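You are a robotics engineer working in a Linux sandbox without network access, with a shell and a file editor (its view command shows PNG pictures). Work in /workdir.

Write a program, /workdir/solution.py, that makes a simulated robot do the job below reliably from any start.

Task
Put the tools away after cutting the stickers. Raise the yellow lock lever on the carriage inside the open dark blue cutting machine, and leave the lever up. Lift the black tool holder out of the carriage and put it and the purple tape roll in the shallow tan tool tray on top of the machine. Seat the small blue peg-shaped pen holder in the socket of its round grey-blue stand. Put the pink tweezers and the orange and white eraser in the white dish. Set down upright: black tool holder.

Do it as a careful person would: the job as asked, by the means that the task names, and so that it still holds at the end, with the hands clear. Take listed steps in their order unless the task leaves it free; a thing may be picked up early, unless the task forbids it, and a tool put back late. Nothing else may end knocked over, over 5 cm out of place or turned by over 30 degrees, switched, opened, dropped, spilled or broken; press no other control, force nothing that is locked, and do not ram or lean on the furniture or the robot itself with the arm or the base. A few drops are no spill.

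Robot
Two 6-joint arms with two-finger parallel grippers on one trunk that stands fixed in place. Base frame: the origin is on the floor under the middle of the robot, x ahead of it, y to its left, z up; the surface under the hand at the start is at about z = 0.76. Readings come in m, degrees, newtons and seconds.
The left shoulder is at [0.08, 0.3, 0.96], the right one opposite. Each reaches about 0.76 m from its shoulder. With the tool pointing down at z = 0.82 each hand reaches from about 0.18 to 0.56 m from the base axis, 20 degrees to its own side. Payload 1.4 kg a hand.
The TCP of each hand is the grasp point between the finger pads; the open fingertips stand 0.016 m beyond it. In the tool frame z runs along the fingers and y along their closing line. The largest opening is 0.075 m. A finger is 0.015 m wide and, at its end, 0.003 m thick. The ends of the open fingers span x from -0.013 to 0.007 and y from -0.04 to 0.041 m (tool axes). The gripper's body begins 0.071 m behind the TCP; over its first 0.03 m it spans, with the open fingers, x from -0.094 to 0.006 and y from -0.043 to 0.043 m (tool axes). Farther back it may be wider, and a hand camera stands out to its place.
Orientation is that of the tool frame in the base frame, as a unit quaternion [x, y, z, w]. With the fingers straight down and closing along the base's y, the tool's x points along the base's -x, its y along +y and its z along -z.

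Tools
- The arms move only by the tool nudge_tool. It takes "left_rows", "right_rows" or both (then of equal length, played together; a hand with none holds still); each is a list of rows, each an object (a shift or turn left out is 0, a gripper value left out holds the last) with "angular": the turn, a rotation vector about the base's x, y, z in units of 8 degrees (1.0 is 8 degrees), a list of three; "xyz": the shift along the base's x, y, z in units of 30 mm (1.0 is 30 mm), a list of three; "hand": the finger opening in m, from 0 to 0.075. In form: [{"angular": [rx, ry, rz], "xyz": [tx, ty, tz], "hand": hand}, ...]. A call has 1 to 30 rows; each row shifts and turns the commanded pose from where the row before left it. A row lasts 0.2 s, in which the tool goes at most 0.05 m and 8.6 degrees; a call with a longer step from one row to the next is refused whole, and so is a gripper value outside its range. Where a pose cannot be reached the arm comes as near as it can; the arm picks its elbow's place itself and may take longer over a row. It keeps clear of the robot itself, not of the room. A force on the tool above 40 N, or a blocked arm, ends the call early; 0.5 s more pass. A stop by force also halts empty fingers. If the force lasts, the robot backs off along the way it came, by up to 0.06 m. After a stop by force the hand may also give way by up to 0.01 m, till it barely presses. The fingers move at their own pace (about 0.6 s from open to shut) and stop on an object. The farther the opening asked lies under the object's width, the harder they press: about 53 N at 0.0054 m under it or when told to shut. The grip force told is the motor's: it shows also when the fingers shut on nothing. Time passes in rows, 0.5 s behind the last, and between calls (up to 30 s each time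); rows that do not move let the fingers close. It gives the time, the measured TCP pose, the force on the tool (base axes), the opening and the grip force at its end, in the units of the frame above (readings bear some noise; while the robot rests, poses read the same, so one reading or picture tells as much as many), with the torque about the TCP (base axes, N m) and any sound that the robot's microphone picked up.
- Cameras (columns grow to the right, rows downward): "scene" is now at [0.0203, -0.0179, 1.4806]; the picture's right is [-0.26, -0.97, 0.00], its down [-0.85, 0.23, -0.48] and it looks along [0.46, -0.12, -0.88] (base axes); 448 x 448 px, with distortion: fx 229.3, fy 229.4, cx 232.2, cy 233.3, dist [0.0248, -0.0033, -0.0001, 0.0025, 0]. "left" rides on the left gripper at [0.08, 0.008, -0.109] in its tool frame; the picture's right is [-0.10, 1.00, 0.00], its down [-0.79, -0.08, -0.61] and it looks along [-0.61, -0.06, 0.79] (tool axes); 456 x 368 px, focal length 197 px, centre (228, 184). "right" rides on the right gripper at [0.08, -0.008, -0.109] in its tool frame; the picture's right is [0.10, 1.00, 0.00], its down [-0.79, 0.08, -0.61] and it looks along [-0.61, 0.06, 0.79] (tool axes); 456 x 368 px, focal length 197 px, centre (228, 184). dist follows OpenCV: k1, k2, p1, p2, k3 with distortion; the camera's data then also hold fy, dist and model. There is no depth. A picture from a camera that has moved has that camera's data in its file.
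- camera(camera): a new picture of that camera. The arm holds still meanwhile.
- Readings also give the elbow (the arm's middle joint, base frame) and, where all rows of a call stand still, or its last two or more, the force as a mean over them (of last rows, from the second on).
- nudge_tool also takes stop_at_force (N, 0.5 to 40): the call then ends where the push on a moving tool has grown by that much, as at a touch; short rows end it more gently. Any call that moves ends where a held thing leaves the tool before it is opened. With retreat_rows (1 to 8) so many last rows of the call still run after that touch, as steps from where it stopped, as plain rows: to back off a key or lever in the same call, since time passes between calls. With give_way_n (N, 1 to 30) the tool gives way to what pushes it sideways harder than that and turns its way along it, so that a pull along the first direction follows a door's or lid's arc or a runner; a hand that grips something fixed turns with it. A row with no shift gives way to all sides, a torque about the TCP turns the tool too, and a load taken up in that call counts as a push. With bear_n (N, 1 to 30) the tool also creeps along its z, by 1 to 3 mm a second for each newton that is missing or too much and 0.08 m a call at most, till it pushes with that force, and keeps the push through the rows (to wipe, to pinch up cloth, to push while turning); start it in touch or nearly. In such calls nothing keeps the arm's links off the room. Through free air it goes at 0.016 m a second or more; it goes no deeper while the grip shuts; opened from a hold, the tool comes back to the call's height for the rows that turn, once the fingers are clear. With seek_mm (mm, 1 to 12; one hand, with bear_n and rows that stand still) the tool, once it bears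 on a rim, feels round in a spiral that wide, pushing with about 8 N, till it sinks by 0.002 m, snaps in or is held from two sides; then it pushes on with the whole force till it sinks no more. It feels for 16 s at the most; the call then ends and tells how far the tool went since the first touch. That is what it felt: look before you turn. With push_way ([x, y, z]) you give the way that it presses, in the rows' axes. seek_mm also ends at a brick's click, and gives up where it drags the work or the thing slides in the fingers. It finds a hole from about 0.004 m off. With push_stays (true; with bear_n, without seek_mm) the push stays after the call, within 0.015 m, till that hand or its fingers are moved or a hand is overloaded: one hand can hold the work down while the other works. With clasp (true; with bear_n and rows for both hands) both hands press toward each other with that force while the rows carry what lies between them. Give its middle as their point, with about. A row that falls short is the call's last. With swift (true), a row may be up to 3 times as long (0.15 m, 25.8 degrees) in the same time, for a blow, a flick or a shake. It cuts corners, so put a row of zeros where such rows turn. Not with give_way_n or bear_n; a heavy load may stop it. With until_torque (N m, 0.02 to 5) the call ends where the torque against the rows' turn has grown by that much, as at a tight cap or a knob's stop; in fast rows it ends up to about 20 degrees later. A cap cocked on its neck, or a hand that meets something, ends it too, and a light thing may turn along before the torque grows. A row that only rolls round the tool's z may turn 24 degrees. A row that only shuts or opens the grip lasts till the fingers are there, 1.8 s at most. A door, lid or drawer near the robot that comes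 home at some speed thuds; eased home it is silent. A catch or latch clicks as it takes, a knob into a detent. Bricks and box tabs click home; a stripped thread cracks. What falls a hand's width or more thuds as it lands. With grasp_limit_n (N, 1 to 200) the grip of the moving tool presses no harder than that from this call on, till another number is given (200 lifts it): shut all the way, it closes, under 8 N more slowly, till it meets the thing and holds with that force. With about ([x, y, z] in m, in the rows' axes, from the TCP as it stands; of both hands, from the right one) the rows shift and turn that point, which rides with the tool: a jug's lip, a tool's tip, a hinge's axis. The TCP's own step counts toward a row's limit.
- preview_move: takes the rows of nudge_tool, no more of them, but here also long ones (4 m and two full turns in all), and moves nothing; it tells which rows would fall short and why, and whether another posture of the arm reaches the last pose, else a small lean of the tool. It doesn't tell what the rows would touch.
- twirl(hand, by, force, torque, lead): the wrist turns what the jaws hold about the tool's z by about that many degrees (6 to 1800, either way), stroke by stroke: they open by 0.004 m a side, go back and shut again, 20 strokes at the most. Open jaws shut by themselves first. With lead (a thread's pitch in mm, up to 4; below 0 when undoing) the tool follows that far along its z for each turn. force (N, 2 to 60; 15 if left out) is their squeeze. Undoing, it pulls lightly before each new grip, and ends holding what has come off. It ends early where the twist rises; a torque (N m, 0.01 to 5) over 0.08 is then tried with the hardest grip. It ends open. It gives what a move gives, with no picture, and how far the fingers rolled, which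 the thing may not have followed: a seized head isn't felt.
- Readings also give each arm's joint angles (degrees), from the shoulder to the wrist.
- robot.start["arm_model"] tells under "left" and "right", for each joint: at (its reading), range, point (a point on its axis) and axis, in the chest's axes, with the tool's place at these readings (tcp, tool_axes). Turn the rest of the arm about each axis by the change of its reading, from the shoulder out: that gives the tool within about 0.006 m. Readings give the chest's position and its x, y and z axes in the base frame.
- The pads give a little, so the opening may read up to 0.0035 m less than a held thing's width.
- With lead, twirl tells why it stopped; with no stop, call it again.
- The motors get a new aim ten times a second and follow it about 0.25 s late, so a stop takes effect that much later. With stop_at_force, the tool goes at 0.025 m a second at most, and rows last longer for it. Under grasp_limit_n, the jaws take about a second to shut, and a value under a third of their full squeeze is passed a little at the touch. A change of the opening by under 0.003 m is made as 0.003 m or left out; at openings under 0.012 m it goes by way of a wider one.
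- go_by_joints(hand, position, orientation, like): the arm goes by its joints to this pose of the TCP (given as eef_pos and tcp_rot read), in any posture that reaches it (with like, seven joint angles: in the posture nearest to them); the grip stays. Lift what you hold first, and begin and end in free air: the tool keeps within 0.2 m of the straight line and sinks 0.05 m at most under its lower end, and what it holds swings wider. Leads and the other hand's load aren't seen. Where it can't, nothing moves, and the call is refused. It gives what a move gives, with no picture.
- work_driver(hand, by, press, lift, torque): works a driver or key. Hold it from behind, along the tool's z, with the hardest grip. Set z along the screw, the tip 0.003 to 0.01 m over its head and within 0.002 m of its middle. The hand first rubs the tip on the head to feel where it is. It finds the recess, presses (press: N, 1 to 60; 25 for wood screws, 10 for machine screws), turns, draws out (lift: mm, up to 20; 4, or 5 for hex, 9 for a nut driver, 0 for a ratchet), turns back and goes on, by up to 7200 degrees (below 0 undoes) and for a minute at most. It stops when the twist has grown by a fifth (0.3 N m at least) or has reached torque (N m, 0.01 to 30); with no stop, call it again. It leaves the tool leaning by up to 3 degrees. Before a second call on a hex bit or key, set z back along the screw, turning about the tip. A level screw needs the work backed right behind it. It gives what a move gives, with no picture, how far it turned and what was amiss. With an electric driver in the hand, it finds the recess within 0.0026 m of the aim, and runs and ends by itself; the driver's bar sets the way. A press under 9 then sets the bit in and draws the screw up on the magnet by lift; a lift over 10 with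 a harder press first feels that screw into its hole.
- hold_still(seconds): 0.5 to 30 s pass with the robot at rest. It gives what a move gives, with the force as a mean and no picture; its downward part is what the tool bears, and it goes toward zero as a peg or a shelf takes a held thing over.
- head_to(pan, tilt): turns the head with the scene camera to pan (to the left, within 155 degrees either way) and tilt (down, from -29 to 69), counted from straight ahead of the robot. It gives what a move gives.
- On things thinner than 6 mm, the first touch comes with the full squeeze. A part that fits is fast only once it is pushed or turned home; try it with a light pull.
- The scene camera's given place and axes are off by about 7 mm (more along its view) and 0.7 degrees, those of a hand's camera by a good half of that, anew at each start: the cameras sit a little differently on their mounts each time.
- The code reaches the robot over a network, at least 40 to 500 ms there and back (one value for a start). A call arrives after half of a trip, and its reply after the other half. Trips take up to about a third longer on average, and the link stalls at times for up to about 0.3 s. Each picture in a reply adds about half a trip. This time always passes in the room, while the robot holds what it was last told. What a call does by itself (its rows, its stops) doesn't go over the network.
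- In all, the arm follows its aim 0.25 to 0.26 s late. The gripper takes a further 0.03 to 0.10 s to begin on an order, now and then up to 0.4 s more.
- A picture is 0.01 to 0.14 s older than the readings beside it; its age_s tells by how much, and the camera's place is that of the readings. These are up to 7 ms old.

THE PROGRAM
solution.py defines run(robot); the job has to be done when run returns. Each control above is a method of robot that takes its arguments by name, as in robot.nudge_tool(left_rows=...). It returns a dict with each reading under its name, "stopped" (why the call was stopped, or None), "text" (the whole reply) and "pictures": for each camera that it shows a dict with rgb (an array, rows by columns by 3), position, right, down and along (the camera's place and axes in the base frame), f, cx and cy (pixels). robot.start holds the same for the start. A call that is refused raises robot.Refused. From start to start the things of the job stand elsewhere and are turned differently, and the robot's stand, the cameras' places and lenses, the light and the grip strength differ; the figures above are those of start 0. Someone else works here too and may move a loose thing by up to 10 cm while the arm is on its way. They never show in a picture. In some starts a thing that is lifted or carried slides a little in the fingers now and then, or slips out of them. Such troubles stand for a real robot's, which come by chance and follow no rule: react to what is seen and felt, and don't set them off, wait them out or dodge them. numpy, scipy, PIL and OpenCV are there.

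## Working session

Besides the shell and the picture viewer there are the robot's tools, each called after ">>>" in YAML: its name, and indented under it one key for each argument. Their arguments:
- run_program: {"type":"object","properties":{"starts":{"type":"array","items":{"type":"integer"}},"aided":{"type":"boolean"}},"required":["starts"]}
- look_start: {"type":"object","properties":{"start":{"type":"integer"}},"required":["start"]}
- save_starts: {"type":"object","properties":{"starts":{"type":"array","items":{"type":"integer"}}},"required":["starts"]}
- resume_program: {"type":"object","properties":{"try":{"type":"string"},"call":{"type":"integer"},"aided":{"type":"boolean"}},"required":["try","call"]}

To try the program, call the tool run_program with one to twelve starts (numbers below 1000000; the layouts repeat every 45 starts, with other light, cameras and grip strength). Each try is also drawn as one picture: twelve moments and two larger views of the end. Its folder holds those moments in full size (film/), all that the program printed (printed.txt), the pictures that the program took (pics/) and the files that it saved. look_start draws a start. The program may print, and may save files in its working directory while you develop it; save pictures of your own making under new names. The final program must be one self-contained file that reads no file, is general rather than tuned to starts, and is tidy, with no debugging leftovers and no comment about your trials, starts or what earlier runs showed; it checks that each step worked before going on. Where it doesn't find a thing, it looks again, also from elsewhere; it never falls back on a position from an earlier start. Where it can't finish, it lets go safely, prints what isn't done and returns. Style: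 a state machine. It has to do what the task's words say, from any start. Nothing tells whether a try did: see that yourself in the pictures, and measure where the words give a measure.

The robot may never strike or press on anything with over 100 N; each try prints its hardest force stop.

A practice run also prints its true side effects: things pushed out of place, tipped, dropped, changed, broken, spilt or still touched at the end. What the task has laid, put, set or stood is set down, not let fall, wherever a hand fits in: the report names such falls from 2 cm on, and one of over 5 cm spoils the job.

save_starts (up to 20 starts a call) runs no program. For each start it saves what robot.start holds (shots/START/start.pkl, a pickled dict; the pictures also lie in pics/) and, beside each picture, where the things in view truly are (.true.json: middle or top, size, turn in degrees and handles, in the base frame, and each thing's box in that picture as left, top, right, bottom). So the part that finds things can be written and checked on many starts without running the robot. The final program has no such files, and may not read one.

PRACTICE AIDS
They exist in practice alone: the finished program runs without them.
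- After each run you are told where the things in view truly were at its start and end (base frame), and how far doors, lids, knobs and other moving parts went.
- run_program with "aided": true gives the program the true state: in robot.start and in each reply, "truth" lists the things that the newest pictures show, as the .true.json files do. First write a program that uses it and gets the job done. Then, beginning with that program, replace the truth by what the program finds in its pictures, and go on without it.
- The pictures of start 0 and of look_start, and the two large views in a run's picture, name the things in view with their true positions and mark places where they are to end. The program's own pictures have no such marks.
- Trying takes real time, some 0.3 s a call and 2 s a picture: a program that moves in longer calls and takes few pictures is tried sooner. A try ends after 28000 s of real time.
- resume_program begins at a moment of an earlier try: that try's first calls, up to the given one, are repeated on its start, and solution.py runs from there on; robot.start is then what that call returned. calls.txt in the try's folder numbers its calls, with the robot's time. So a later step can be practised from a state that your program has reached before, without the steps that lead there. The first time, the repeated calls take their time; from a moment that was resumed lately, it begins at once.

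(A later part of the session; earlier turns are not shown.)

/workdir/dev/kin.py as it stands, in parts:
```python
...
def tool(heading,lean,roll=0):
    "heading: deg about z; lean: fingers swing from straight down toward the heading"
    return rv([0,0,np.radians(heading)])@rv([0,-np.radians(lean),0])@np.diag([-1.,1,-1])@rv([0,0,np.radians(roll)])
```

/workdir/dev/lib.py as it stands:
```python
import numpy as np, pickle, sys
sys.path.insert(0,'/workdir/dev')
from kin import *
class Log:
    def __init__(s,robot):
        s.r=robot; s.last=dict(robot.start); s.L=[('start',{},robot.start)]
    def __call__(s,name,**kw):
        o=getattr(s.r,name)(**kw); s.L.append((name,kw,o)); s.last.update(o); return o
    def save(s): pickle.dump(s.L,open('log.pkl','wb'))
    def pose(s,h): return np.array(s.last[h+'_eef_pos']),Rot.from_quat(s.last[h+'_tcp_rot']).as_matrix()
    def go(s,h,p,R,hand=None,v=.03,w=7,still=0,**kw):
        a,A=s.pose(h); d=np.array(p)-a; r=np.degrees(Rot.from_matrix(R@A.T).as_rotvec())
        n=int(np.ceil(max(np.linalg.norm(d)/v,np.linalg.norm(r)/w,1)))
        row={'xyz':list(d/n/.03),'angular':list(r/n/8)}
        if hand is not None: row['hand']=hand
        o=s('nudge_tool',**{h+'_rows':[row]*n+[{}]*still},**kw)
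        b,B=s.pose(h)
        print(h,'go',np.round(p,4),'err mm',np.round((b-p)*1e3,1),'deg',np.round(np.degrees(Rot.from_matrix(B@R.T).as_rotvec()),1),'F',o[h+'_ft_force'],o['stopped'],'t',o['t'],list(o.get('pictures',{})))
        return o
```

```bash
cd /workdir; ls runs/005_start0 runs/005_start0/*/ | head -70 | tr '\n' ' '; cut -c1-330 runs/005_start0/printed.txt | grep -v '^left_' | head -120
```

```text
runs/005_start0: calls.txt film film.png log.pkl pics printed.txt solution.py  runs/005_start0/film/: 00_0s.png 01_0s.png 02_5s.png 03_5s.png 04_11s.png 05_11s.png 06_16s.png 07_16s.png 08_19s.png 09_19s.png 10_19s.png 11_19s.png  runs/005_start0/pics/: 000_left.json 000_left.png 000_right.json 000_right.png 000_scene.json 000_scene.png 003_right.json 003_right.png 005_right.json 005_right.png 008_right.json 008_right.png 010_right.json 010_right.png 012_right.json 012_right.png 015_right.json 015_right.png 017_right.json 017_right.png 019_right.json 019_right.png 021_right.json 021_right.png 026_right.json 026_right.png 027_scene.json 027_scene.png [{'name': 'washi tape', 'centre': [0.39, 0.284, 0.767], 'size': [0.046, 0.045, 0.015], 'yaw': 60.0, 'tilt': 0, 'foot_top_z': [0.76, 0.775]}, {'name': 'plotter tool tray', 'top': [0.653, 0.0, 0.886], 'size': [0.21, 0.068], 'yaw': -90.0}, {'name': 'holder lock lever', 'centre': [0.578, -0.104, 0.84], 'handles': [[0.571, -0.105, 0.
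right go [ 0.4  -0.25  0.93] err mm [ 1.5 -1.1 -1.4] deg [0.3 0.7 0.3] F [6.3, -0.1, 1.7] None t 1.2 []
t: 1.2
right_eef_pos: [0.4015, -0.2511, 0.9286]
right_tcp_rot: [-0.002, 0.986, 0.003, 0.168]
right_ft_force: [6.3, -0.1, 1.7]
right_ft_torque: [0.03, 0.06, 0.08]
right_gripper_width: 0.0749
right_gripper_force: 0.1
right_joint angles: [8.3, 8.7, 0.0, 106.6, 45.4, 92.4, 7.7]
right_elbow: [0.1191, -0.2908, 1.221]
right joints allow a turn about the tool's z of: [110.0, -130.0]
chest position: [0.0002, 0.0001, 0.9602]
chest axes: [[1.0, 0.0, 0.0], [0.0, 1.0, 0.0], [0.0, 0.0, 1.0]]
head pan, tilt: [-15.1, 61.6]
right go [ 0.459 -0.09   0.905] err mm [-2.3 -0.9  2.7] deg [-0.2 -0.5 -0.2] F [1.5, -0.1, 1.7] None t 3.1 []
right go [ 0.519 -0.09   0.895] err mm [1.2 3.2 0.5] deg [-0.1 -1.1 -0.4] F [-9.2, -4.3, -2.6] None t 4.4 []
right go [ 0.529 -0.09   0.865] err mm [-1.5 -2.1 -9. ] deg [0.  1.8 0. ] F [6.8, 4.0, -0.3] None t 5.5 []
right go [ 0.539 -0.09   0.845] err mm [1.2 0.5 3.8] deg [ 0.  -0.4  0.3] F [0.9, -1.5, -0.7] None t 6.9 []
right go [ 0.529 -0.12   0.855] err mm [-2.2 -0.2 -6.5] deg [-0.4  0.4 -0.5] F [-5.0, -0.7, -1.6] None t 8.7 []
right go [ 0.539 -0.07   0.865] err mm [ 3.5  0.4 14.3] deg [ 0.1 -1.3  0.6] F [-5.8, -5.7, -0.5] None t 11.0 []
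right go [ 0.549 -0.09   0.925] err mm [-1.9  2.6 -0.8] deg [-0.6 -0.5 -0.1] F [-7.9, -3.1, -2.5] None t 12.4 []
right go [ 0.549 -0.09   0.975] err mm [-0.6 -1.1  0.1] deg [ 0.2 -0.   0.1] F [-12.9, -6.3, -4.5] None t 13.6 []
right go [ 0.479 -0.09   0.975] err mm [ 1.6  0.1 -7.3] deg [-0.2  1.5  0.4] F [5.8, 3.6, 1.5] None t 14.9 []
t: 14.9
right_eef_pos: [0.4806, -0.0899, 0.9677]
right_tcp_rot: [-0.004, 0.969, -0.001, 0.246]
right_ft_force: [5.8, 3.6, 1.5]
right_ft_torque: [-0.01, 0.08, 0.11]
right_gripper_width: 0.0749
right_gripper_force: 0.0
right_joint angles: [29.0, 29.6, 0.0, 71.4, 53.6, 103.4, 25.6]
right_elbow: [0.1919, -0.2271, 1.1892]
right joints allow a turn about the tool's z of: [90.0, -150.0]
chest position: [0.0002, 0.0001, 0.9602]
chest axes: [[1.0, 0.0, 0.0], [0.0, 1.0, 0.0], [0.0, 0.0, 1.0]]
head pan, tilt: [-15.1, 61.6]
t: 16.2
right_eef_pos: [0.4805, -0.0898, 0.9675]
right_tcp_rot: [-0.004, 0.969, -0.001, 0.246]
right_ft_force: [3.9, 2.3, 1.6]
right_mean force: [4.52, 2.29, 1.72]
right_ft_torque: [0.0, 0.09, 0.03]
right_gripper_width: 0.0749
right_gripper_force: 0.0
right_joint angles: [29.0, 29.6, 0.0, 71.4, 53.6, 103.4, 25.5]
right_elbow: [0.1919, -0.2271, 1.1892]
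right joints allow a turn about the tool's z of: [90.0, -150.0]
chest position: [0.0002, 0.0001, 0.9602]
chest axes: [[1.0, 0.0, 0.0], [0.0, 1.0, 0.0], [0.0, 0.0, 1.0]]
head pan, tilt: [-15.1, 61.6]
t: 17.4
right_eef_pos: [0.4804, -0.0898, 0.9675]
right_tcp_rot: [-0.004, 0.969, -0.001, 0.246]
right_ft_force: [4.2, 2.0, 1.9]
right_mean force: [4.34, 2.49, 1.31]
right_ft_torque: [0.01, 0.06, 0.02]
right_gripper_width: 0.0749
right_gripper_force: 0.0
right_joint angles: [29.0, 29.6, 0.0, 71.4, 53.6, 103.4, 25.5]
right_elbow: [0.1919, -0.2271, 1.1892]
right joints allow a turn about the tool's z of: [90.0, -150.0]
chest position: [0.0002, 0.0001, 0.9602]
chest axes: [[1.0, 0.0, 0.0], [0.0, 1.0, 0.0], [0.0, 0.0, 1.0]]
head pan, tilt: [-15.1, 61.6]
t: 19.2
right_eef_pos: [0.4795, -0.0907, 0.9653]
right_tcp_rot: [-0.003, 0.969, -0.002, 0.246]
right_ft_force: [0.9, 0.0, -2.1]
right_mean force: [1.14, 0.39, -0.37]
right_ft_torque: [-0.01, -0.03, 0.05]
right_gripper_width: 0.0
right_gripper_force: 36.7
right_joint angles: [29.0, 29.4, 0.0, 72.3, 53.1, 103.6, 25.7]
right_elbow: [0.191, -0.2269, 1.19]
right joints allow a turn about the tool's z of: [90.0, -150.0]
chest position: [0.0002, 0.0001, 0.9602]
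chest axes: [[1.0, 0.0, 0.0], [0.0, 1.0, 0.0], [0.0, 0.0, 1.0]]
head pan, tilt: [-15.1, 61.6]
taken
{'stopped': None, 'text': "right hand would fall short: row 1, 2 (row 1: the arm can't take that pose from this posture; short by 0.061 m and 0.0 degrees; no clear posture reaches the last pose from here)", 'right hand would fall short': "row 1, 2 (row 1: the arm can't take that pose from this posture; short by 0.061 m and 0.0 d
```

View /workdir/runs/005_start0/film.png

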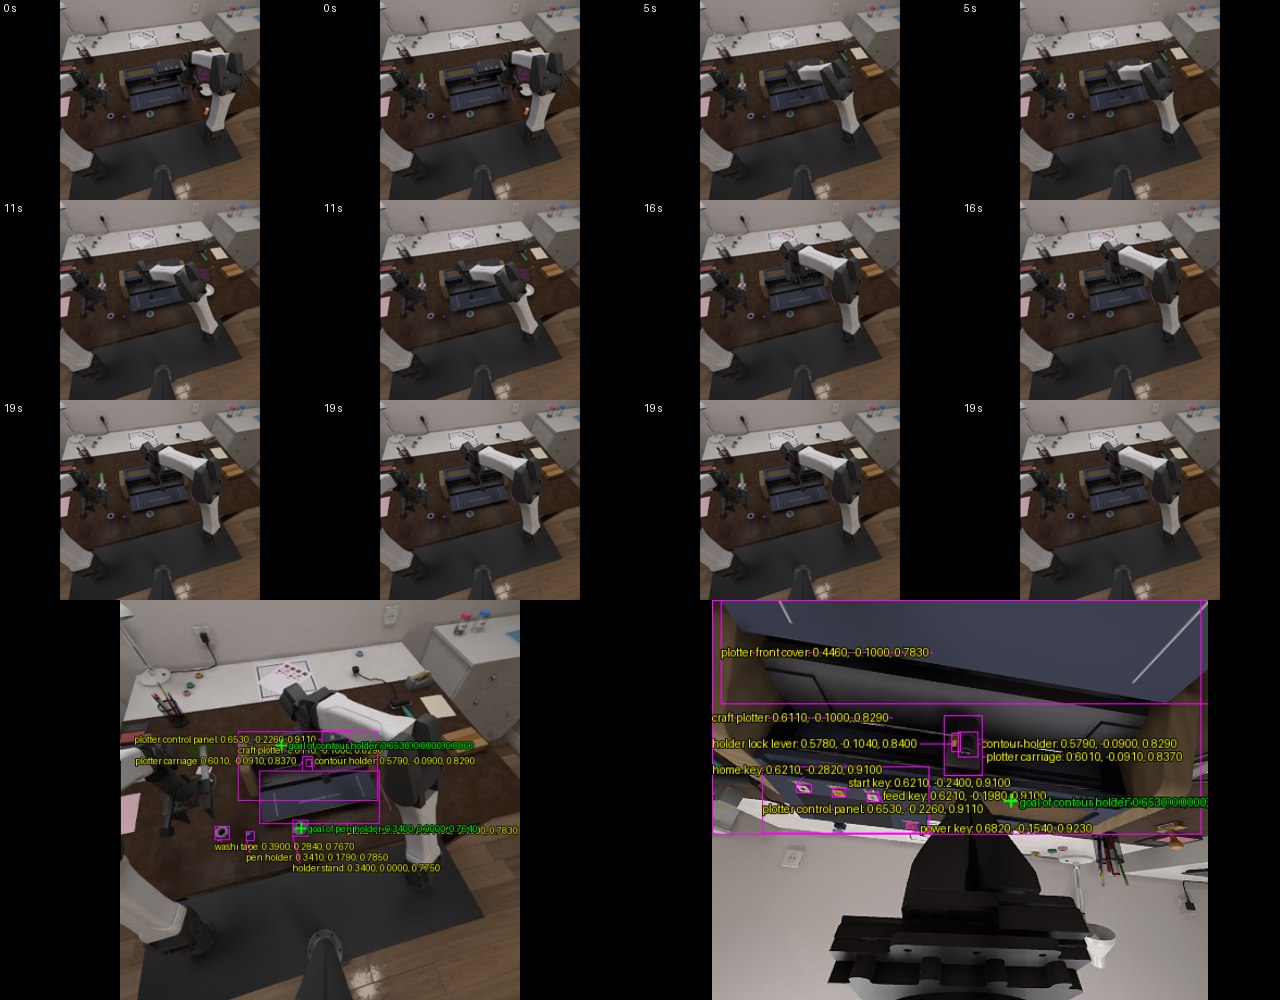

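```bash
cd /workdir; cat > dev/mont.py <<'E'
import sys,glob,numpy as np,cv2
def mont(ims,out,cols=3,sc=1.0,g=0.6,flip=True,labels=None):
    T=[]
    for i,a in enumerate(ims):
        if isinstance(a,str): 
            lab=a.split('/')[-1]; fl=flip and 'scene' not in a; a=cv2.imread(a)[...,::-1]
        else: lab=str(i); fl=flip
        if labels: lab=str(labels[i])
        if fl: a=a[::-1,::-1]
        a=(255*(a/255.)**g).astype('uint8')
        a=cv2.resize(a,None,fx=sc,fy=sc,interpolation=cv2.INTER_CUBIC)
        cv2.putText(a,lab,(3,14),0,.5,(0,255,0),1)
        T.append(a)
    h=max(t.shape[0] for t in T); w=max(t.shape[1] for t in T)
    rows=-(-len(T)//cols); M=np.zeros((rows*h,cols*w,3),'uint8')
    for i,t in enumerate(T): M[i//cols*h:i//cols*h+t.shape[0],i%cols*w:i%cols*w+t.shape[1]]=t
    cv2.imwrite(out,M[...,::-1])
if __name__=='__main__':
    mont(sys.argv[3:],'/workdir/view/a.png',int(sys.argv[1]),float(sys.argv[2]))
E
P=runs/005_start0/pics; python3 dev/mont.py 2 2 $P/005_right.png $P/010_right.png $P/012_right.png $P/015_right.png
```

```text
(no output)
```

View /workdir/view/a.png

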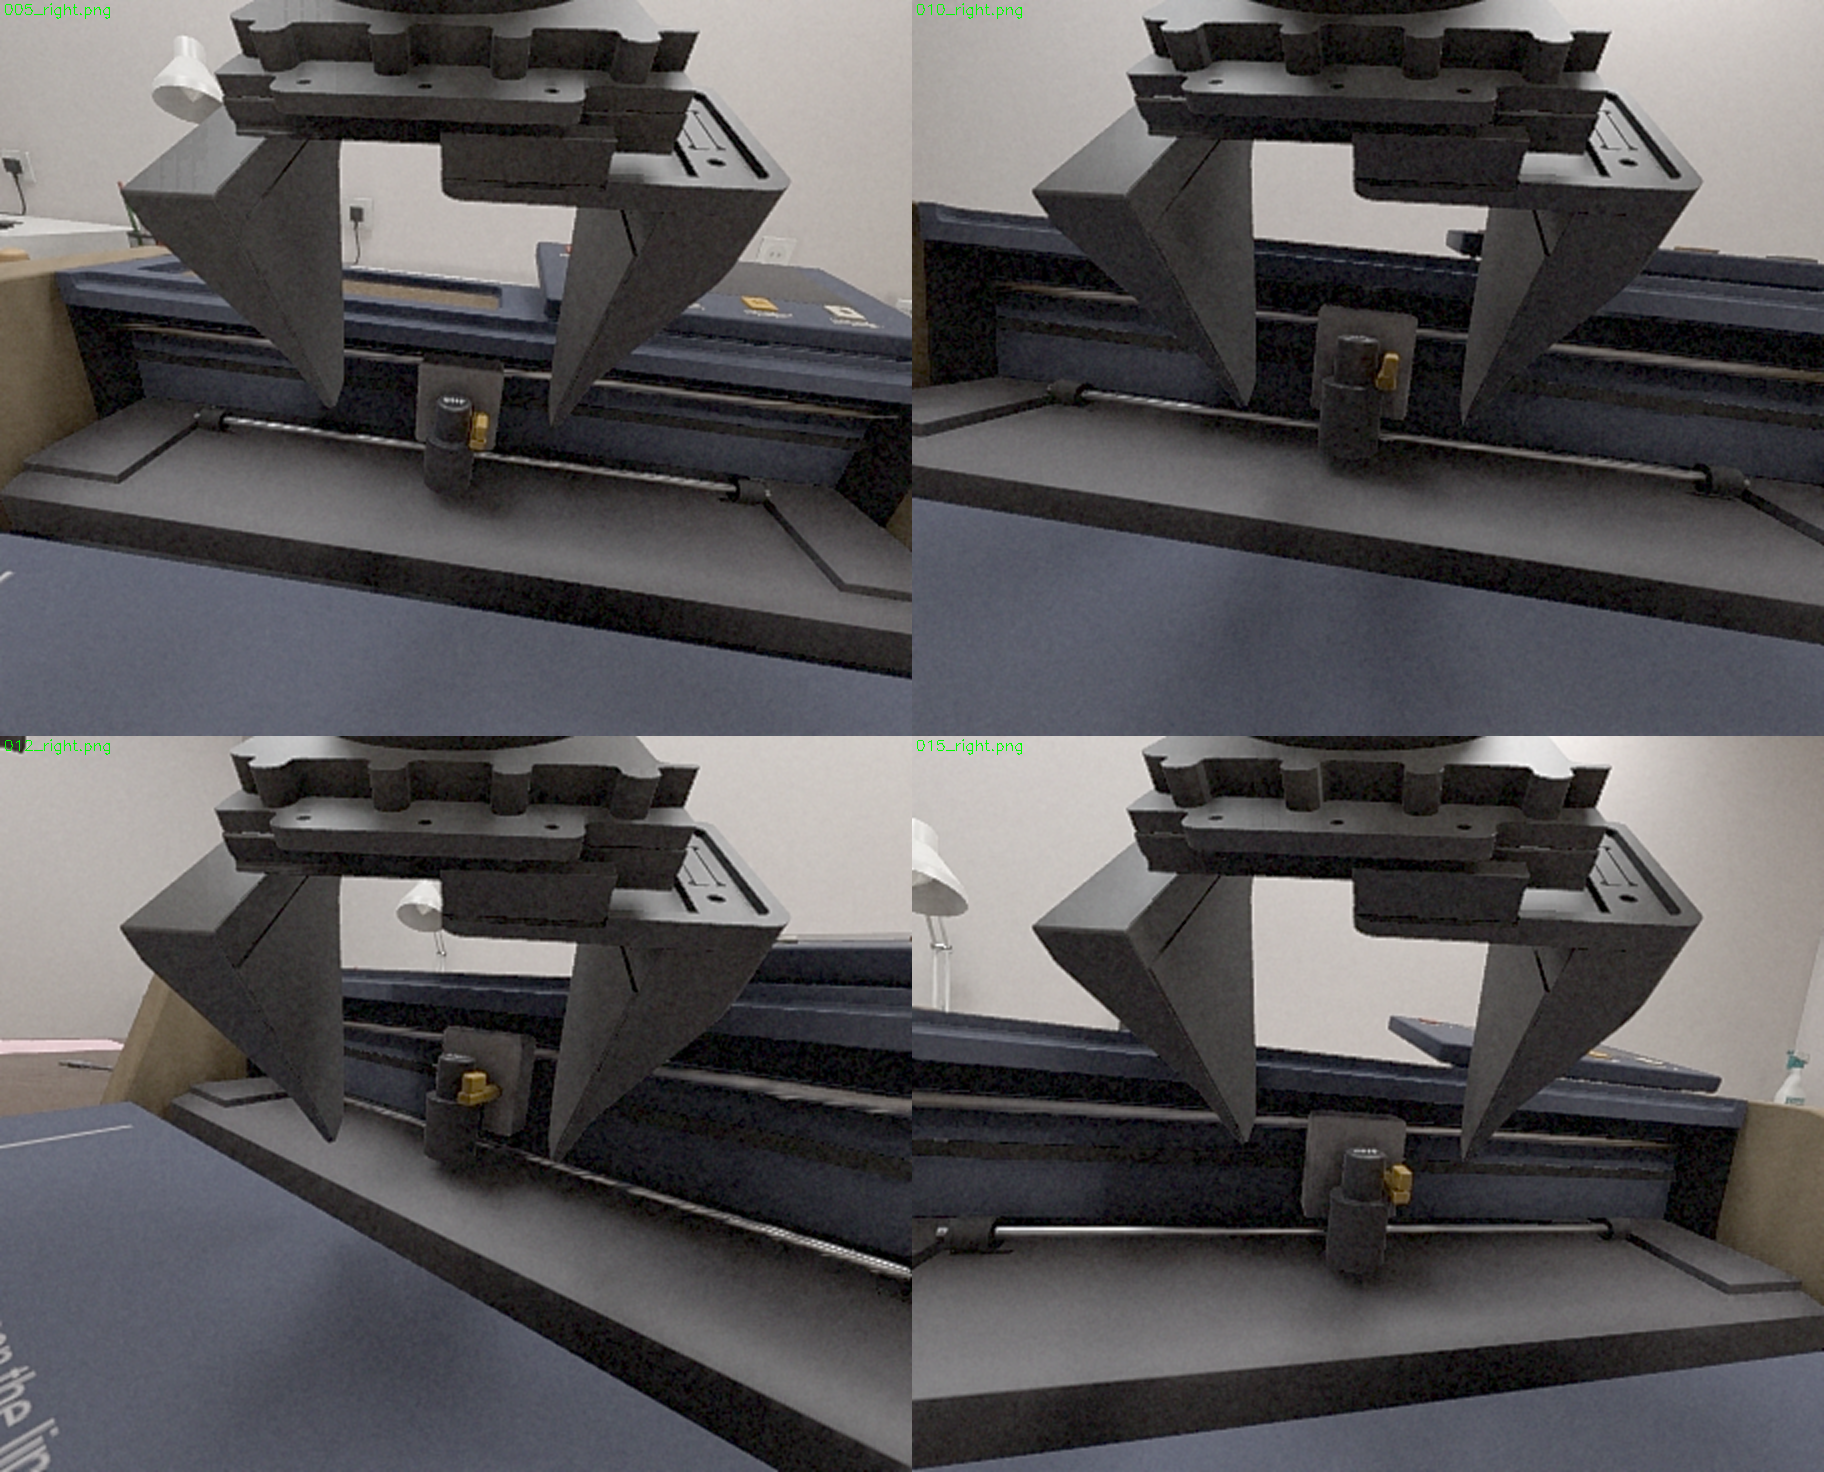

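```bash
cd /workdir; cat > /tmp/z.py <<'E'
import sys; sys.path.insert(0,'dev')
from mont import *
P='runs/005_start0/pics/'
ims=[]
for n in ['005','008','010','012','015','017','019','021']:
    a=cv2.imread(P+n+'_right.png')[...,::-1].astype(float)
    y=(a[...,0]+a[...,1]-2*a[...,2])*(a[...,0]>1.9*a[...,2]); y[:,:150]=0;y[:,310:]=0; y[200:]=0
    v,u=np.unravel_index(cv2.GaussianBlur(y,(0,0),2).argmax(),y.shape)
    ims.append(a[max(v-45,0):v+30,u-25:u+40].astype('uint8'))
mont(ims,'view/a.png',4,7,.5)
E
python3 /tmp/z.py
```

```text
(no output)
```

View /workdir/view/a.png

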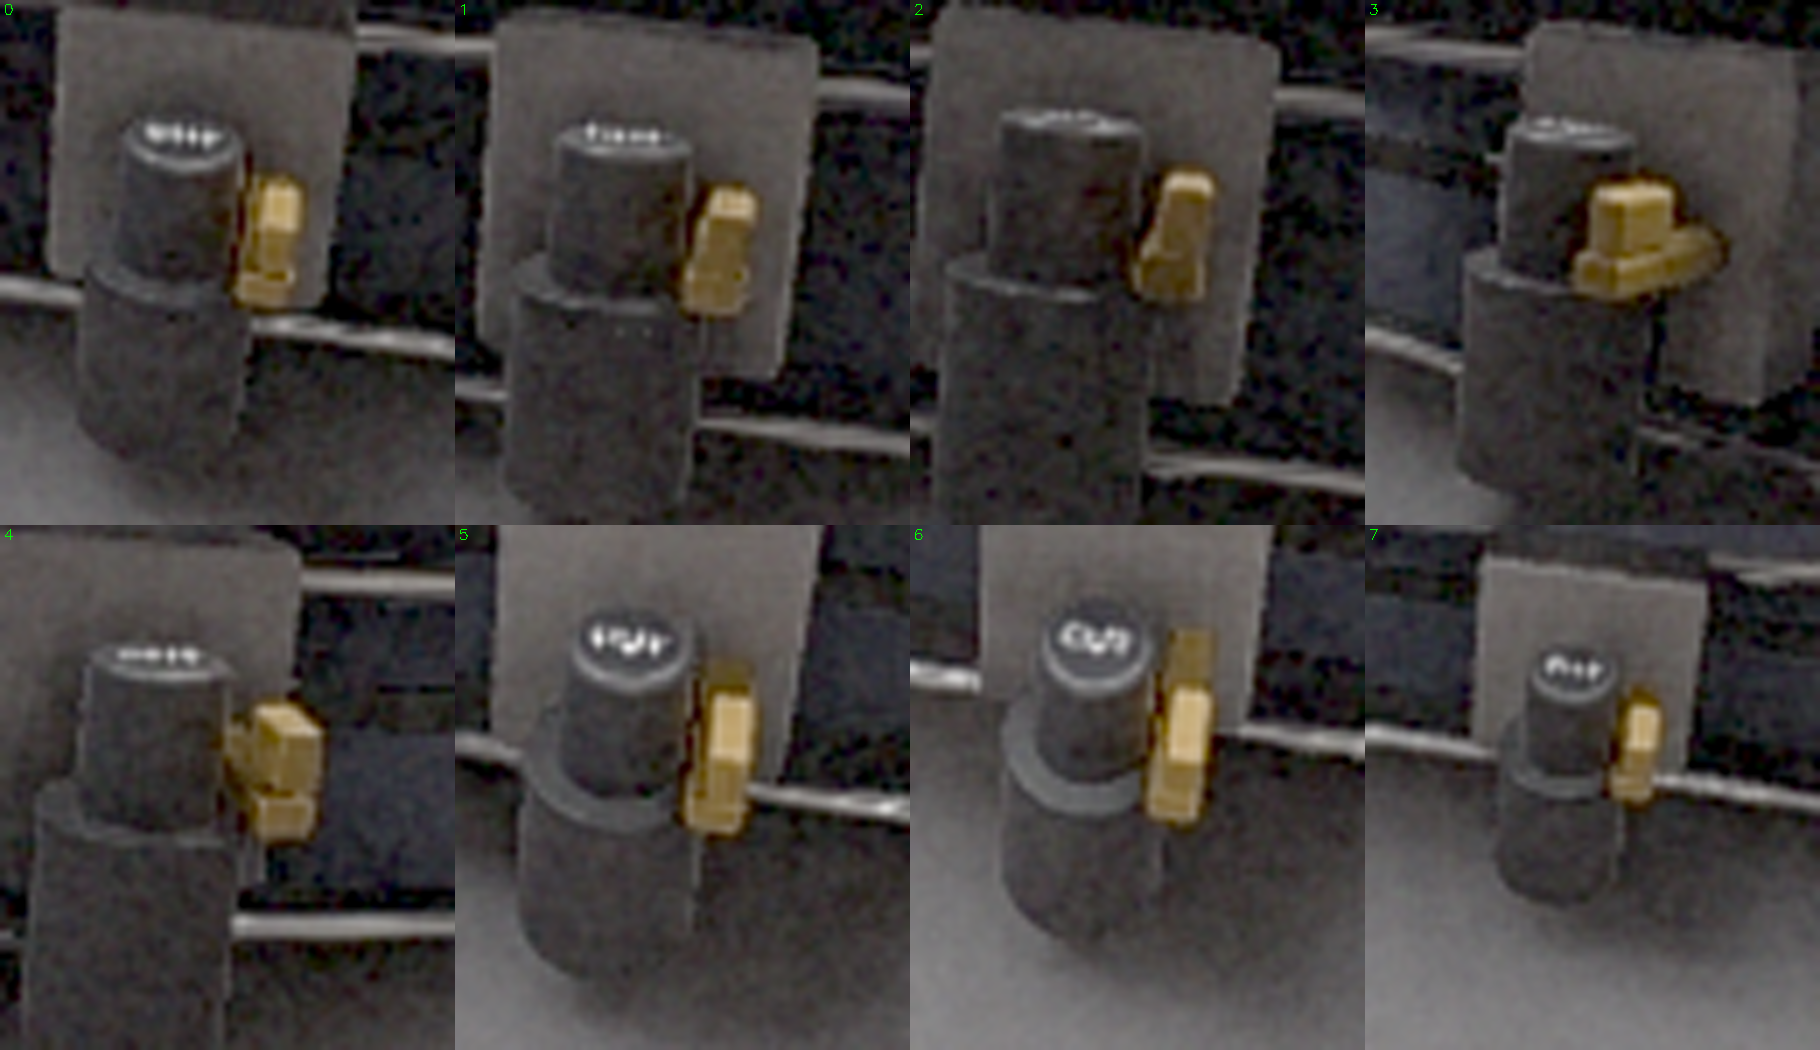

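```bash
cd /workdir; cat > solution.py <<'E'
import sys
sys.path.insert(0,'/workdir/dev')
from lib import *
def run(robot):
    L=Log(robot); h='left'
    out=open('out.txt','w')
    def step(d,n=1,still=0,ang=(0,0,0),pic=False,**kw):
        o=L('nudge_tool',left_rows=[{'xyz':list(np.array(d)/30/n),'angular':list(np.array(ang)/8/n)}]*n+[{}]*still,**kw)
        p,R=L.pose(h)
        print(d,n,still,kw,'|',np.round((p-P0)*1e3,1),np.round(np.degrees(Rot.from_matrix(R@R0.T).as_rotvec()),1),o[h+'_ft_force'],o['stopped'],o['t'],file=out)
        if pic: L('camera',camera=h)
    P0=np.array([.60,.06,.87]);R0=tool(0,60)
    L.go(h,[.45,.25,.96],tool(0,40),hand=0)
    L.go(h,[.55,.06,.95],R0)
    L.go(h,P0,R0)
    for ax in range(3):
        e=np.eye(3)[ax]
        for i in range(8): step(e*2,pic=True)
        for i in range(8): step(-e*2,pic=True)
    for i in range(3): step([0,0,0],3)
    step([0,0,20],2);step([0,0,-20],2);step([0,0,20],2,3);step([0,0,-20],2,3)
    step([0,0,20],10);step([0,0,-20],10)
    step([0,20,0],2);step([0,-20,0],2);step([20,0,0],2);step([-20,0,0],2)
    step([0,0,20],2,stop_at_force=10);step([0,0,-20],2,stop_at_force=10)
    step([0,0,20],2,stop_at_force=4);step([0,0,-20],2,stop_at_force=4)
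    step([0,0,20],2,stop_at_force=2);step([0,0,-20],2,stop_at_force=2)
    L.save()
E
```

```text
(no output)
```

>>> run_program:
  starts: [1]

```text
start 1: the program ran to its end; ended at 108 s after 118 calls; force stops 0; side effects: none; picture: runs/006_start1/film.png
truly, at the start (base frame, m): washi tape middle [0.502, 0.254, 0.767], turned 180.0 degrees; plotter tool tray top [0.753, 0.1, 0.886], turned -90.0 degrees; holder lock lever middle [0.678, -0.004, 0.84], turned to 0.0 degrees (shut 0.0, open 75.0); contour holder middle [0.679, 0.01, 0.829], turned -90.0 degrees; pen holder middle [0.506, 0.341, 0.785], turned 30.0 degrees; holder stand top [0.44, 0.1, 0.764], turned -90.0 degrees; craft tweezers middle [0.36, -0.187, 0.761], turned -96.0 degrees; sorting dish middle [0.513, -0.33, 0.781], turned 79.0 degrees; eraser middle [0.351, -0.307, 0.766], turned -121.0 degrees; tweezer leg middle [0.361, -0.18, 0.765], turned to -0.0 degrees (shut 0.0, open 3.0); holder stand middle [0.44, 0.1, 0.775], turned -90.0 degrees; plotter front cover middle [0.546, 0.0, 0.783], turned to 119.6 degrees (shut 0.0, open 120.0); notebook cover middle [0.712, -0.458, 0.772], turned to -0.0 degrees (shut 0.0, open 180.0); feed key middle [0.721, -0.098, 0.91], slid to -0.0 (shut 0.0, open 0.002); data lead connector middle [0.657, 0.564, 0.764], turned 117.0 degrees; plotter control panel middle [0.753, -0.126, 0.911], turned to 12.0 degrees (shut 12.0, open 62.0)
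truly, at the end (base frame, m): washi tape middle [0.502, 0.254, 0.767], turned 180.0 degrees; plotter tool tray top [0.753, 0.1, 0.886], turned -90.0 degrees; holder lock lever middle [0.678, -0.004, 0.84], turned to 0.0 degrees (shut 0.0, open 75.0); contour holder middle [0.679, 0.01, 0.829], turned -90.0 degrees; holder stand top [0.44, 0.1, 0.764], turned -90.0 degrees; craft tweezers middle [0.36, -0.187, 0.761], turned -96.0 degrees; sorting dish middle [0.513, -0.33, 0.781], turned 79.0 degrees; eraser middle [0.351, -0.307, 0.766], turned -121.0 degrees; plotter carriage middle [0.701, 0.009, 0.837], slid to 0.09 (shut -0.052, open 0.252); plotter front cover middle [0.546, 0.0, 0.783], turned to 119.6 degrees (shut 0.0, open 120.0); craft plotter middle [0.711, 0.0, 0.829], turned -90.0 degrees; tweezer leg middle [0.361, -0.18, 0.765], turned to -0.0 degrees (shut 0.0, open 3.0); holder stand middle [0.44, 0.1, 0.775], turned -90.0 degrees; feed key middle [0.721, -0.098, 0.91], slid to -0.0 (shut 0.0, open 0.002); plotter control panel middle [0.753, -0.126, 0.911], turned to 12.0 degrees (shut 12.0, open 62.0); notebook cover middle [0.712, -0.458, 0.772], turned to -0.0 degrees (shut 0.0, open 180.0)
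truly, parts that move: holder lock lever turns from 0 (shut) to 75 (open) degrees: 0 at the start, 0 to 0 on the way, 0 at the end; tweezer leg turns from 0 (shut) to 3 (open) degrees: -0 at the start, -0 to -0 on the way, -0 at the end; plotter front cover turns from 0 (shut) to 120 (open) degrees: 119.6 at the start, 119.6 to 119.6 on the way, 119.6 at the end; notebook cover turns from 0 (shut) to 180 (open) degrees: -0 at the start, -0 to -0 on the way, -0 at the end; feed key slides from 0 (shut) to 2 (open) mm: -0 at the start, -0 to -0 on the way, -0 at the end; plotter control panel turns from 12 (shut) to 62 (open) degrees: 12 at the start, 12 to 12 on the way, 12 at the end; plotter carriage slides from -52 (shut) to 252 (open) mm: 90 at the start, 90 to 90 on the way, 90 at the end; power key slides from 0 (shut) to 2 (open) mm: -0 at the start, -0 to -0 on the way, -0 at the end
left go [0.45 0.25 0.96] err mm [ 0.7  0.2 -1.3] deg [-0.   0.5 -0.3] F [1.5, 1.6, 0.9] None t 1.9 []
left go [0.55 0.06 0.95] err mm [-3.   0.3  1.8] deg [ 0.  -0.3  0. ] F [-0.3, 1.3, 1.2] None t 4.3 []
left go [0.6  0.06 0.87] err mm [-1.1 -0.3  2. ] deg [-0.1 -0.   0.5] F [-7.5, 4.0, 1.4] None t 5.9 []
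```

```bash
cd /workdir; D=$(ls -d runs/*/ | tail -1); echo $D; cat $D/out.txt
```

```text
runs/006_start1/
[2. 0. 0.] 1 0 {} | [ 0.7 -1.   2.1] [-0.2 -0.2  0.4] [-5.6, 2.4, 1.3] None 6.9
[2. 0. 0.] 1 0 {} | [ 3.5 -1.   2.8] [-0.4 -0.4  0.4] [-4.3, 2.4, 1.0] None 8.4
[2. 0. 0.] 1 0 {} | [ 5.9 -1.6  4. ] [-0.5 -0.7  0.4] [-6.2, 3.5, 0.0] None 9.9
[2. 0. 0.] 1 0 {} | [ 8.7 -2.7  4. ] [-0.6 -0.8  0.3] [-8.8, 4.0, 1.7] None 11.5
[2. 0. 0.] 1 0 {} | [10.9 -2.5  5.3] [-0.6 -0.8  0.4] [-5.3, 2.3, 1.4] None 13.0
[2. 0. 0.] 1 0 {} | [13.  -2.5  3.9] [-0.6 -0.8  0.4] [-5.0, 1.2, 0.2] None 14.5
[2. 0. 0.] 1 0 {} | [13.7 -2.5  3.6] [-0.5 -0.7  0.5] [-5.9, 2.6, 0.2] None 16.0
[2. 0. 0.] 1 0 {} | [16.3 -2.2  4. ] [-0.7 -0.9  0.5] [-5.9, 3.1, -0.4] None 17.5
[-2. -0. -0.] 1 0 {} | [16.2 -2.4  4.3] [-0.7 -0.9  0.5] [-1.2, 0.6, 0.9] None 19.0
[-2. -0. -0.] 1 0 {} | [14.5 -1.5  1.9] [-0.4 -0.7  0.5] [2.4, -1.6, 0.1] None 20.5
[-2. -0. -0.] 1 0 {} | [11.8 -0.8 -2.2] [-0.2 -0.1  0.4] [3.3, -2.0, -0.8] None 22.0
[-2. -0. -0.] 1 0 {} | [10.2 -0.4 -4.4] [-0.1  0.1  0.5] [3.8, -3.6, -0.9] None 23.5
[-2. -0. -0.] 1 0 {} | [ 7.6  0.3 -8.2] [0.2 0.5 0.4] [4.9, -2.0, -1.3] None 25.0
[-2. -0. -0.] 1 0 {} | [ 5.6  0.2 -9.3] [0.2 0.6 0.4] [3.8, -2.3, -1.8] None 26.5
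[-2. -0. -0.] 1 0 {} | [ 3.5  0.9 -9.3] [0.2 0.7 0.1] [2.1, -0.4, -2.0] None 28.0
[-2. -0. -0.] 1 0 {} | [ 2.1  0.2 -8.6] [0.2 0.6 0.1] [8.7, -5.2, -1.4] None 29.5
[0. 2. 0.] 1 0 {} | [ 0.9  1.5 -8.6] [0.2 0.6 0.1] [5.3, -2.6, -1.5] None 31.0
[0. 2. 0.] 1 0 {} | [ 1.   2.8 -9.5] [0.2 0.7 0.3] [4.7, -2.1, -1.3] None 32.5
[0. 2. 0.] 1 0 {} | [ 0.6  4.3 -8.2] [0.2 0.5 0.4] [7.7, -5.1, -2.6] None 34.0
[0. 2. 0.] 1 0 {} | [ 1.1  6.3 -8.3] [0.1 0.5 0.5] [6.5, -3.9, -2.4] None 35.5
[0. 2. 0.] 1 0 {} | [-0.1  8.6 -8.3] [0.1 0.5 0.5] [4.8, -2.8, -0.7] None 37.0
[0. 2. 0.] 1 0 {} | [ 0.4 11.  -8. ] [0.2 0.5 0.6] [8.2, -5.5, -3.2] None 38.5
[0. 2. 0.] 1 0 {} | [ 0.7 12.9 -8.3] [0.2 0.5 0.6] [4.5, -2.6, -1.4] None 40.0
[0. 2. 0.] 1 0 {} | [ 0.3 14.7 -8.4] [0.2 0.5 0.6] [4.5, -3.5, -1.2] None 41.5
[-0. -2. -0.] 1 0 {} | [ 0.1 14.  -8.3] [0.1 0.5 0.5] [1.5, -0.2, -2.1] None 43.0
[-0. -2. -0.] 1 0 {} | [ 0.2 13.1 -8.2] [0.1 0.5 0.5] [-1.2, 1.1, -1.8] None 44.5
[-0. -2. -0.] 1 0 {} | [ 1.3 10.7 -5.5] [-0.   0.3  0.3] [-6.0, 4.3, -0.1] None 46.1
[-0. -2. -0.] 1 0 {} | [ 1.6  9.3 -4.7] [-0.   0.1  0.3] [-6.8, 4.3, -0.4] None 47.6
[-0. -2. -0.] 1 0 {} | [ 1.4  6.2 -2.1] [-0.1 -0.1  0.1] [1.0, 0.4, -0.3] None 49.1
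[-0. -2. -0.] 1 0 {} | [ 1.8  4.8 -1. ] [ 0.  -0.2  0. ] [-4.9, 2.8, 0.7] None 50.6
[-0. -2. -0.] 1 0 {} | [3.  2.4 1.8] [-0.3 -0.5 -0. ] [-4.1, 4.4, 1.2] None 52.2
[-0. -2. -0.] 1 0 {} | [ 2.4 -0.4  3.3] [-0.3 -0.7 -0. ] [-3.6, 3.4, 1.5] None 53.7
[0. 0. 2.] 1 0 {} | [ 2.4 -0.5  3.8] [-0.1 -0.5 -0.1] [-3.3, 3.5, 0.1] None 55.2
[0. 0. 2.] 1 0 {} | [ 1.9 -0.4  3.6] [-0.  -0.3 -0.2] [-3.0, 2.7, -1.4] None 56.7
[0. 0. 2.] 1 0 {} | [ 1.9 -0.3  3.7] [ 0.1 -0.3 -0.1] [-3.4, 2.9, 0.4] None 58.2
[0. 0. 2.] 1 0 {} | [1.5 0.3 3.3] [ 0.2  0.1 -0. ] [-3.2, 1.9, -1.4] None 59.7
[0. 0. 2.] 1 0 {} | [0.8 0.2 2.7] [ 0.3  0.3 -0.1] [-2.0, 1.5, -1.3] None 61.2
[0. 0. 2.] 1 0 {} | [0.9 0.8 2.9] [ 0.4  0.4 -0. ] [-3.6, 2.4, -3.0] None 62.7
[0. 0. 2.] 1 0 {} | [0.5 0.3 3. ] [ 0.5  0.5 -0.1] [0.9, -0.1, -1.4] None 64.2
[0. 0. 2.] 1 0 {} | [0.1 0.4 3.3] [ 0.5  0.7 -0.1] [0.2, 0.5, -1.8] None 65.7
[-0. -0. -2.] 1 0 {} | [0.2 0.4 3.3] [ 0.5  0.7 -0.1] [0.6, -1.2, -1.7] None 67.3
[-0. -0. -2.] 1 0 {} | [ 0.  -0.1  3.4] [ 0.5  0.7 -0.1] [-0.6, 0.5, -0.7] None 68.8
[-0. -0. -2.] 1 0 {} | [0.5 0.1 3.7] [ 0.4  0.5 -0. ] [1.4, -0.8, 0.4] None 70.3
[-0. -0. -2.] 1 0 {} | [1.3 0.1 4.3] [ 0.3  0.3 -0.1] [-1.0, 0.8, 0.8] None 71.8
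[-0. -0. -2.] 1 0 {} | [ 2.  -0.6  5.6] [ 0.2 -0.  -0. ] [0.7, -1.1, 1.0] None 73.3
[-0. -0. -2.] 1 0 {} | [ 2.2 -1.   6. ] [ 0.1 -0.1 -0.1] [2.9, -0.2, 0.3] None 74.8
[-0. -0. -2.] 1 0 {} | [ 3.3 -1.4  6.8] [-0.2 -0.4  0. ] [1.6, -1.1, 1.2] None 76.3
[-0. -0. -2.] 1 0 {} | [ 3.8 -1.6  7. ] [-0.3 -0.7 -0. ] [0.5, -0.9, 3.1] None 77.8
[0, 0, 0] 3 0 {} | [ 3.7 -1.6  7. ] [-0.3 -0.7 -0. ] [0.7, 0.7, 1.7] None 79.7
[0, 0, 0] 3 0 {} | [ 3.7 -1.6  6.8] [-0.3 -0.7 -0. ] [0.4, 0.1, 1.3] None 81.1
[0, 0, 0] 3 0 {} | [ 3.6 -1.5  6.7] [-0.3 -0.7 -0. ] [1.4, -0.4, 2.1] None 82.5
[0, 0, 20] 2 0 {} | [-1.9  1.7  4.5] [ 0.8  1.2 -0.1] [2.9, -1.6, -2.7] None 83.8
[0, 0, -20] 2 0 {} | [ 4.7 -2.2 10.6] [-0.5 -1.1 -0.1] [0.6, 0.4, 2.2] None 85.0
[0, 0, 20] 2 3 {} | [-2.   1.2  3.8] [ 0.8  1.2 -0.1] [0.3, 1.1, -2.9] None 86.8
[0, 0, -20] 2 3 {} | [ 4.8 -2.8  9.4] [-0.5 -1.1 -0.1] [-0.4, -0.1, 1.9] None 88.6
[0, 0, 20] 10 0 {} | [-0.1  0.2  7. ] [ 0.7  0.8 -0. ] [-0.6, 0.7, -2.2] None 91.4
[0, 0, -20] 10 0 {} | [ 3.9 -2.4  7.3] [-0.3 -0.7 -0.2] [0.0, 0.1, 1.9] None 94.3
[0, 20, 0] 2 0 {} | [  0.6  19.4 -10.2] [0.4 0.8 0.6] [7.2, -3.9, -2.5] None 95.5
[0, -20, 0] 2 0 {} | [1.1 0.3 1.8] [-0.2 -0.5 -0.1] [-5.6, 4.1, 0.7] None 96.7
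[20, 0, 0] 2 0 {} | [20.  -0.8  5.1] [-0.4 -0.9  0.5] [-5.7, 3.2, 1.0] None 97.9
[-20, 0, 0] 2 0 {} | [  0.5   0.3 -13. ] [0.9 1.2 0.1] [6.0, -2.8, -2.0] None 99.2
[0, 0, 20] 2 0 {'stop_at_force': 10} | [-1.5  0.8  7.3] [ 0.6  0.8 -0.1] [0.8, 0.7, -3.4] None 100.8
[0, 0, -20] 2 0 {'stop_at_force': 10} | [ 4.6 -2.1  9.3] [-0.5 -0.9 -0.1] [0.9, -0.9, 2.5] None 102.4
[0, 0, 20] 2 0 {'stop_at_force': 4} | [ 2.9 -1.4  8.6] [-0.1 -0.5 -0.1] [0.4, 0.3, 0.0] stopped in row 2 (left hand): the force on the tool changed by as much as was asked; the commanded pose now lies on the row's line, as far along as the tool got 104.2
[0, 0, -20] 2 0 {'stop_at_force': 4} | [ 1.7 -0.8 -1.2] [-0.1 -0.3 -0.1] [1.4, -0.3, 0.2] stopped in row 2 (left hand): the force on the tool changed by as much as was asked; the commanded pose now lies on the row's line, as far along as the tool got 105.9
[0, 0, 20] 2 0 {'stop_at_force': 2} | [ 1.4 -0.1 -2.1] [ 0.1 -0.   0.1] [0.8, -0.2, 0.5] stopped in row 1 (left hand): the force on the tool changed by as much as was asked; the commanded pose now lies on the row's line, as far along as the tool got 107.1
[0, 0, -20] 2 0 {'stop_at_force': 2} | [ 2.6 -0.4 -1.1] [-0.1 -0.4  0.1] [0.9, -0.7, -0.2] stopped in row 1 (left hand): the force on the tool changed by as much as was asked; the commanded pose now lies on the row's line, as far along as the tool got 108.3
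```

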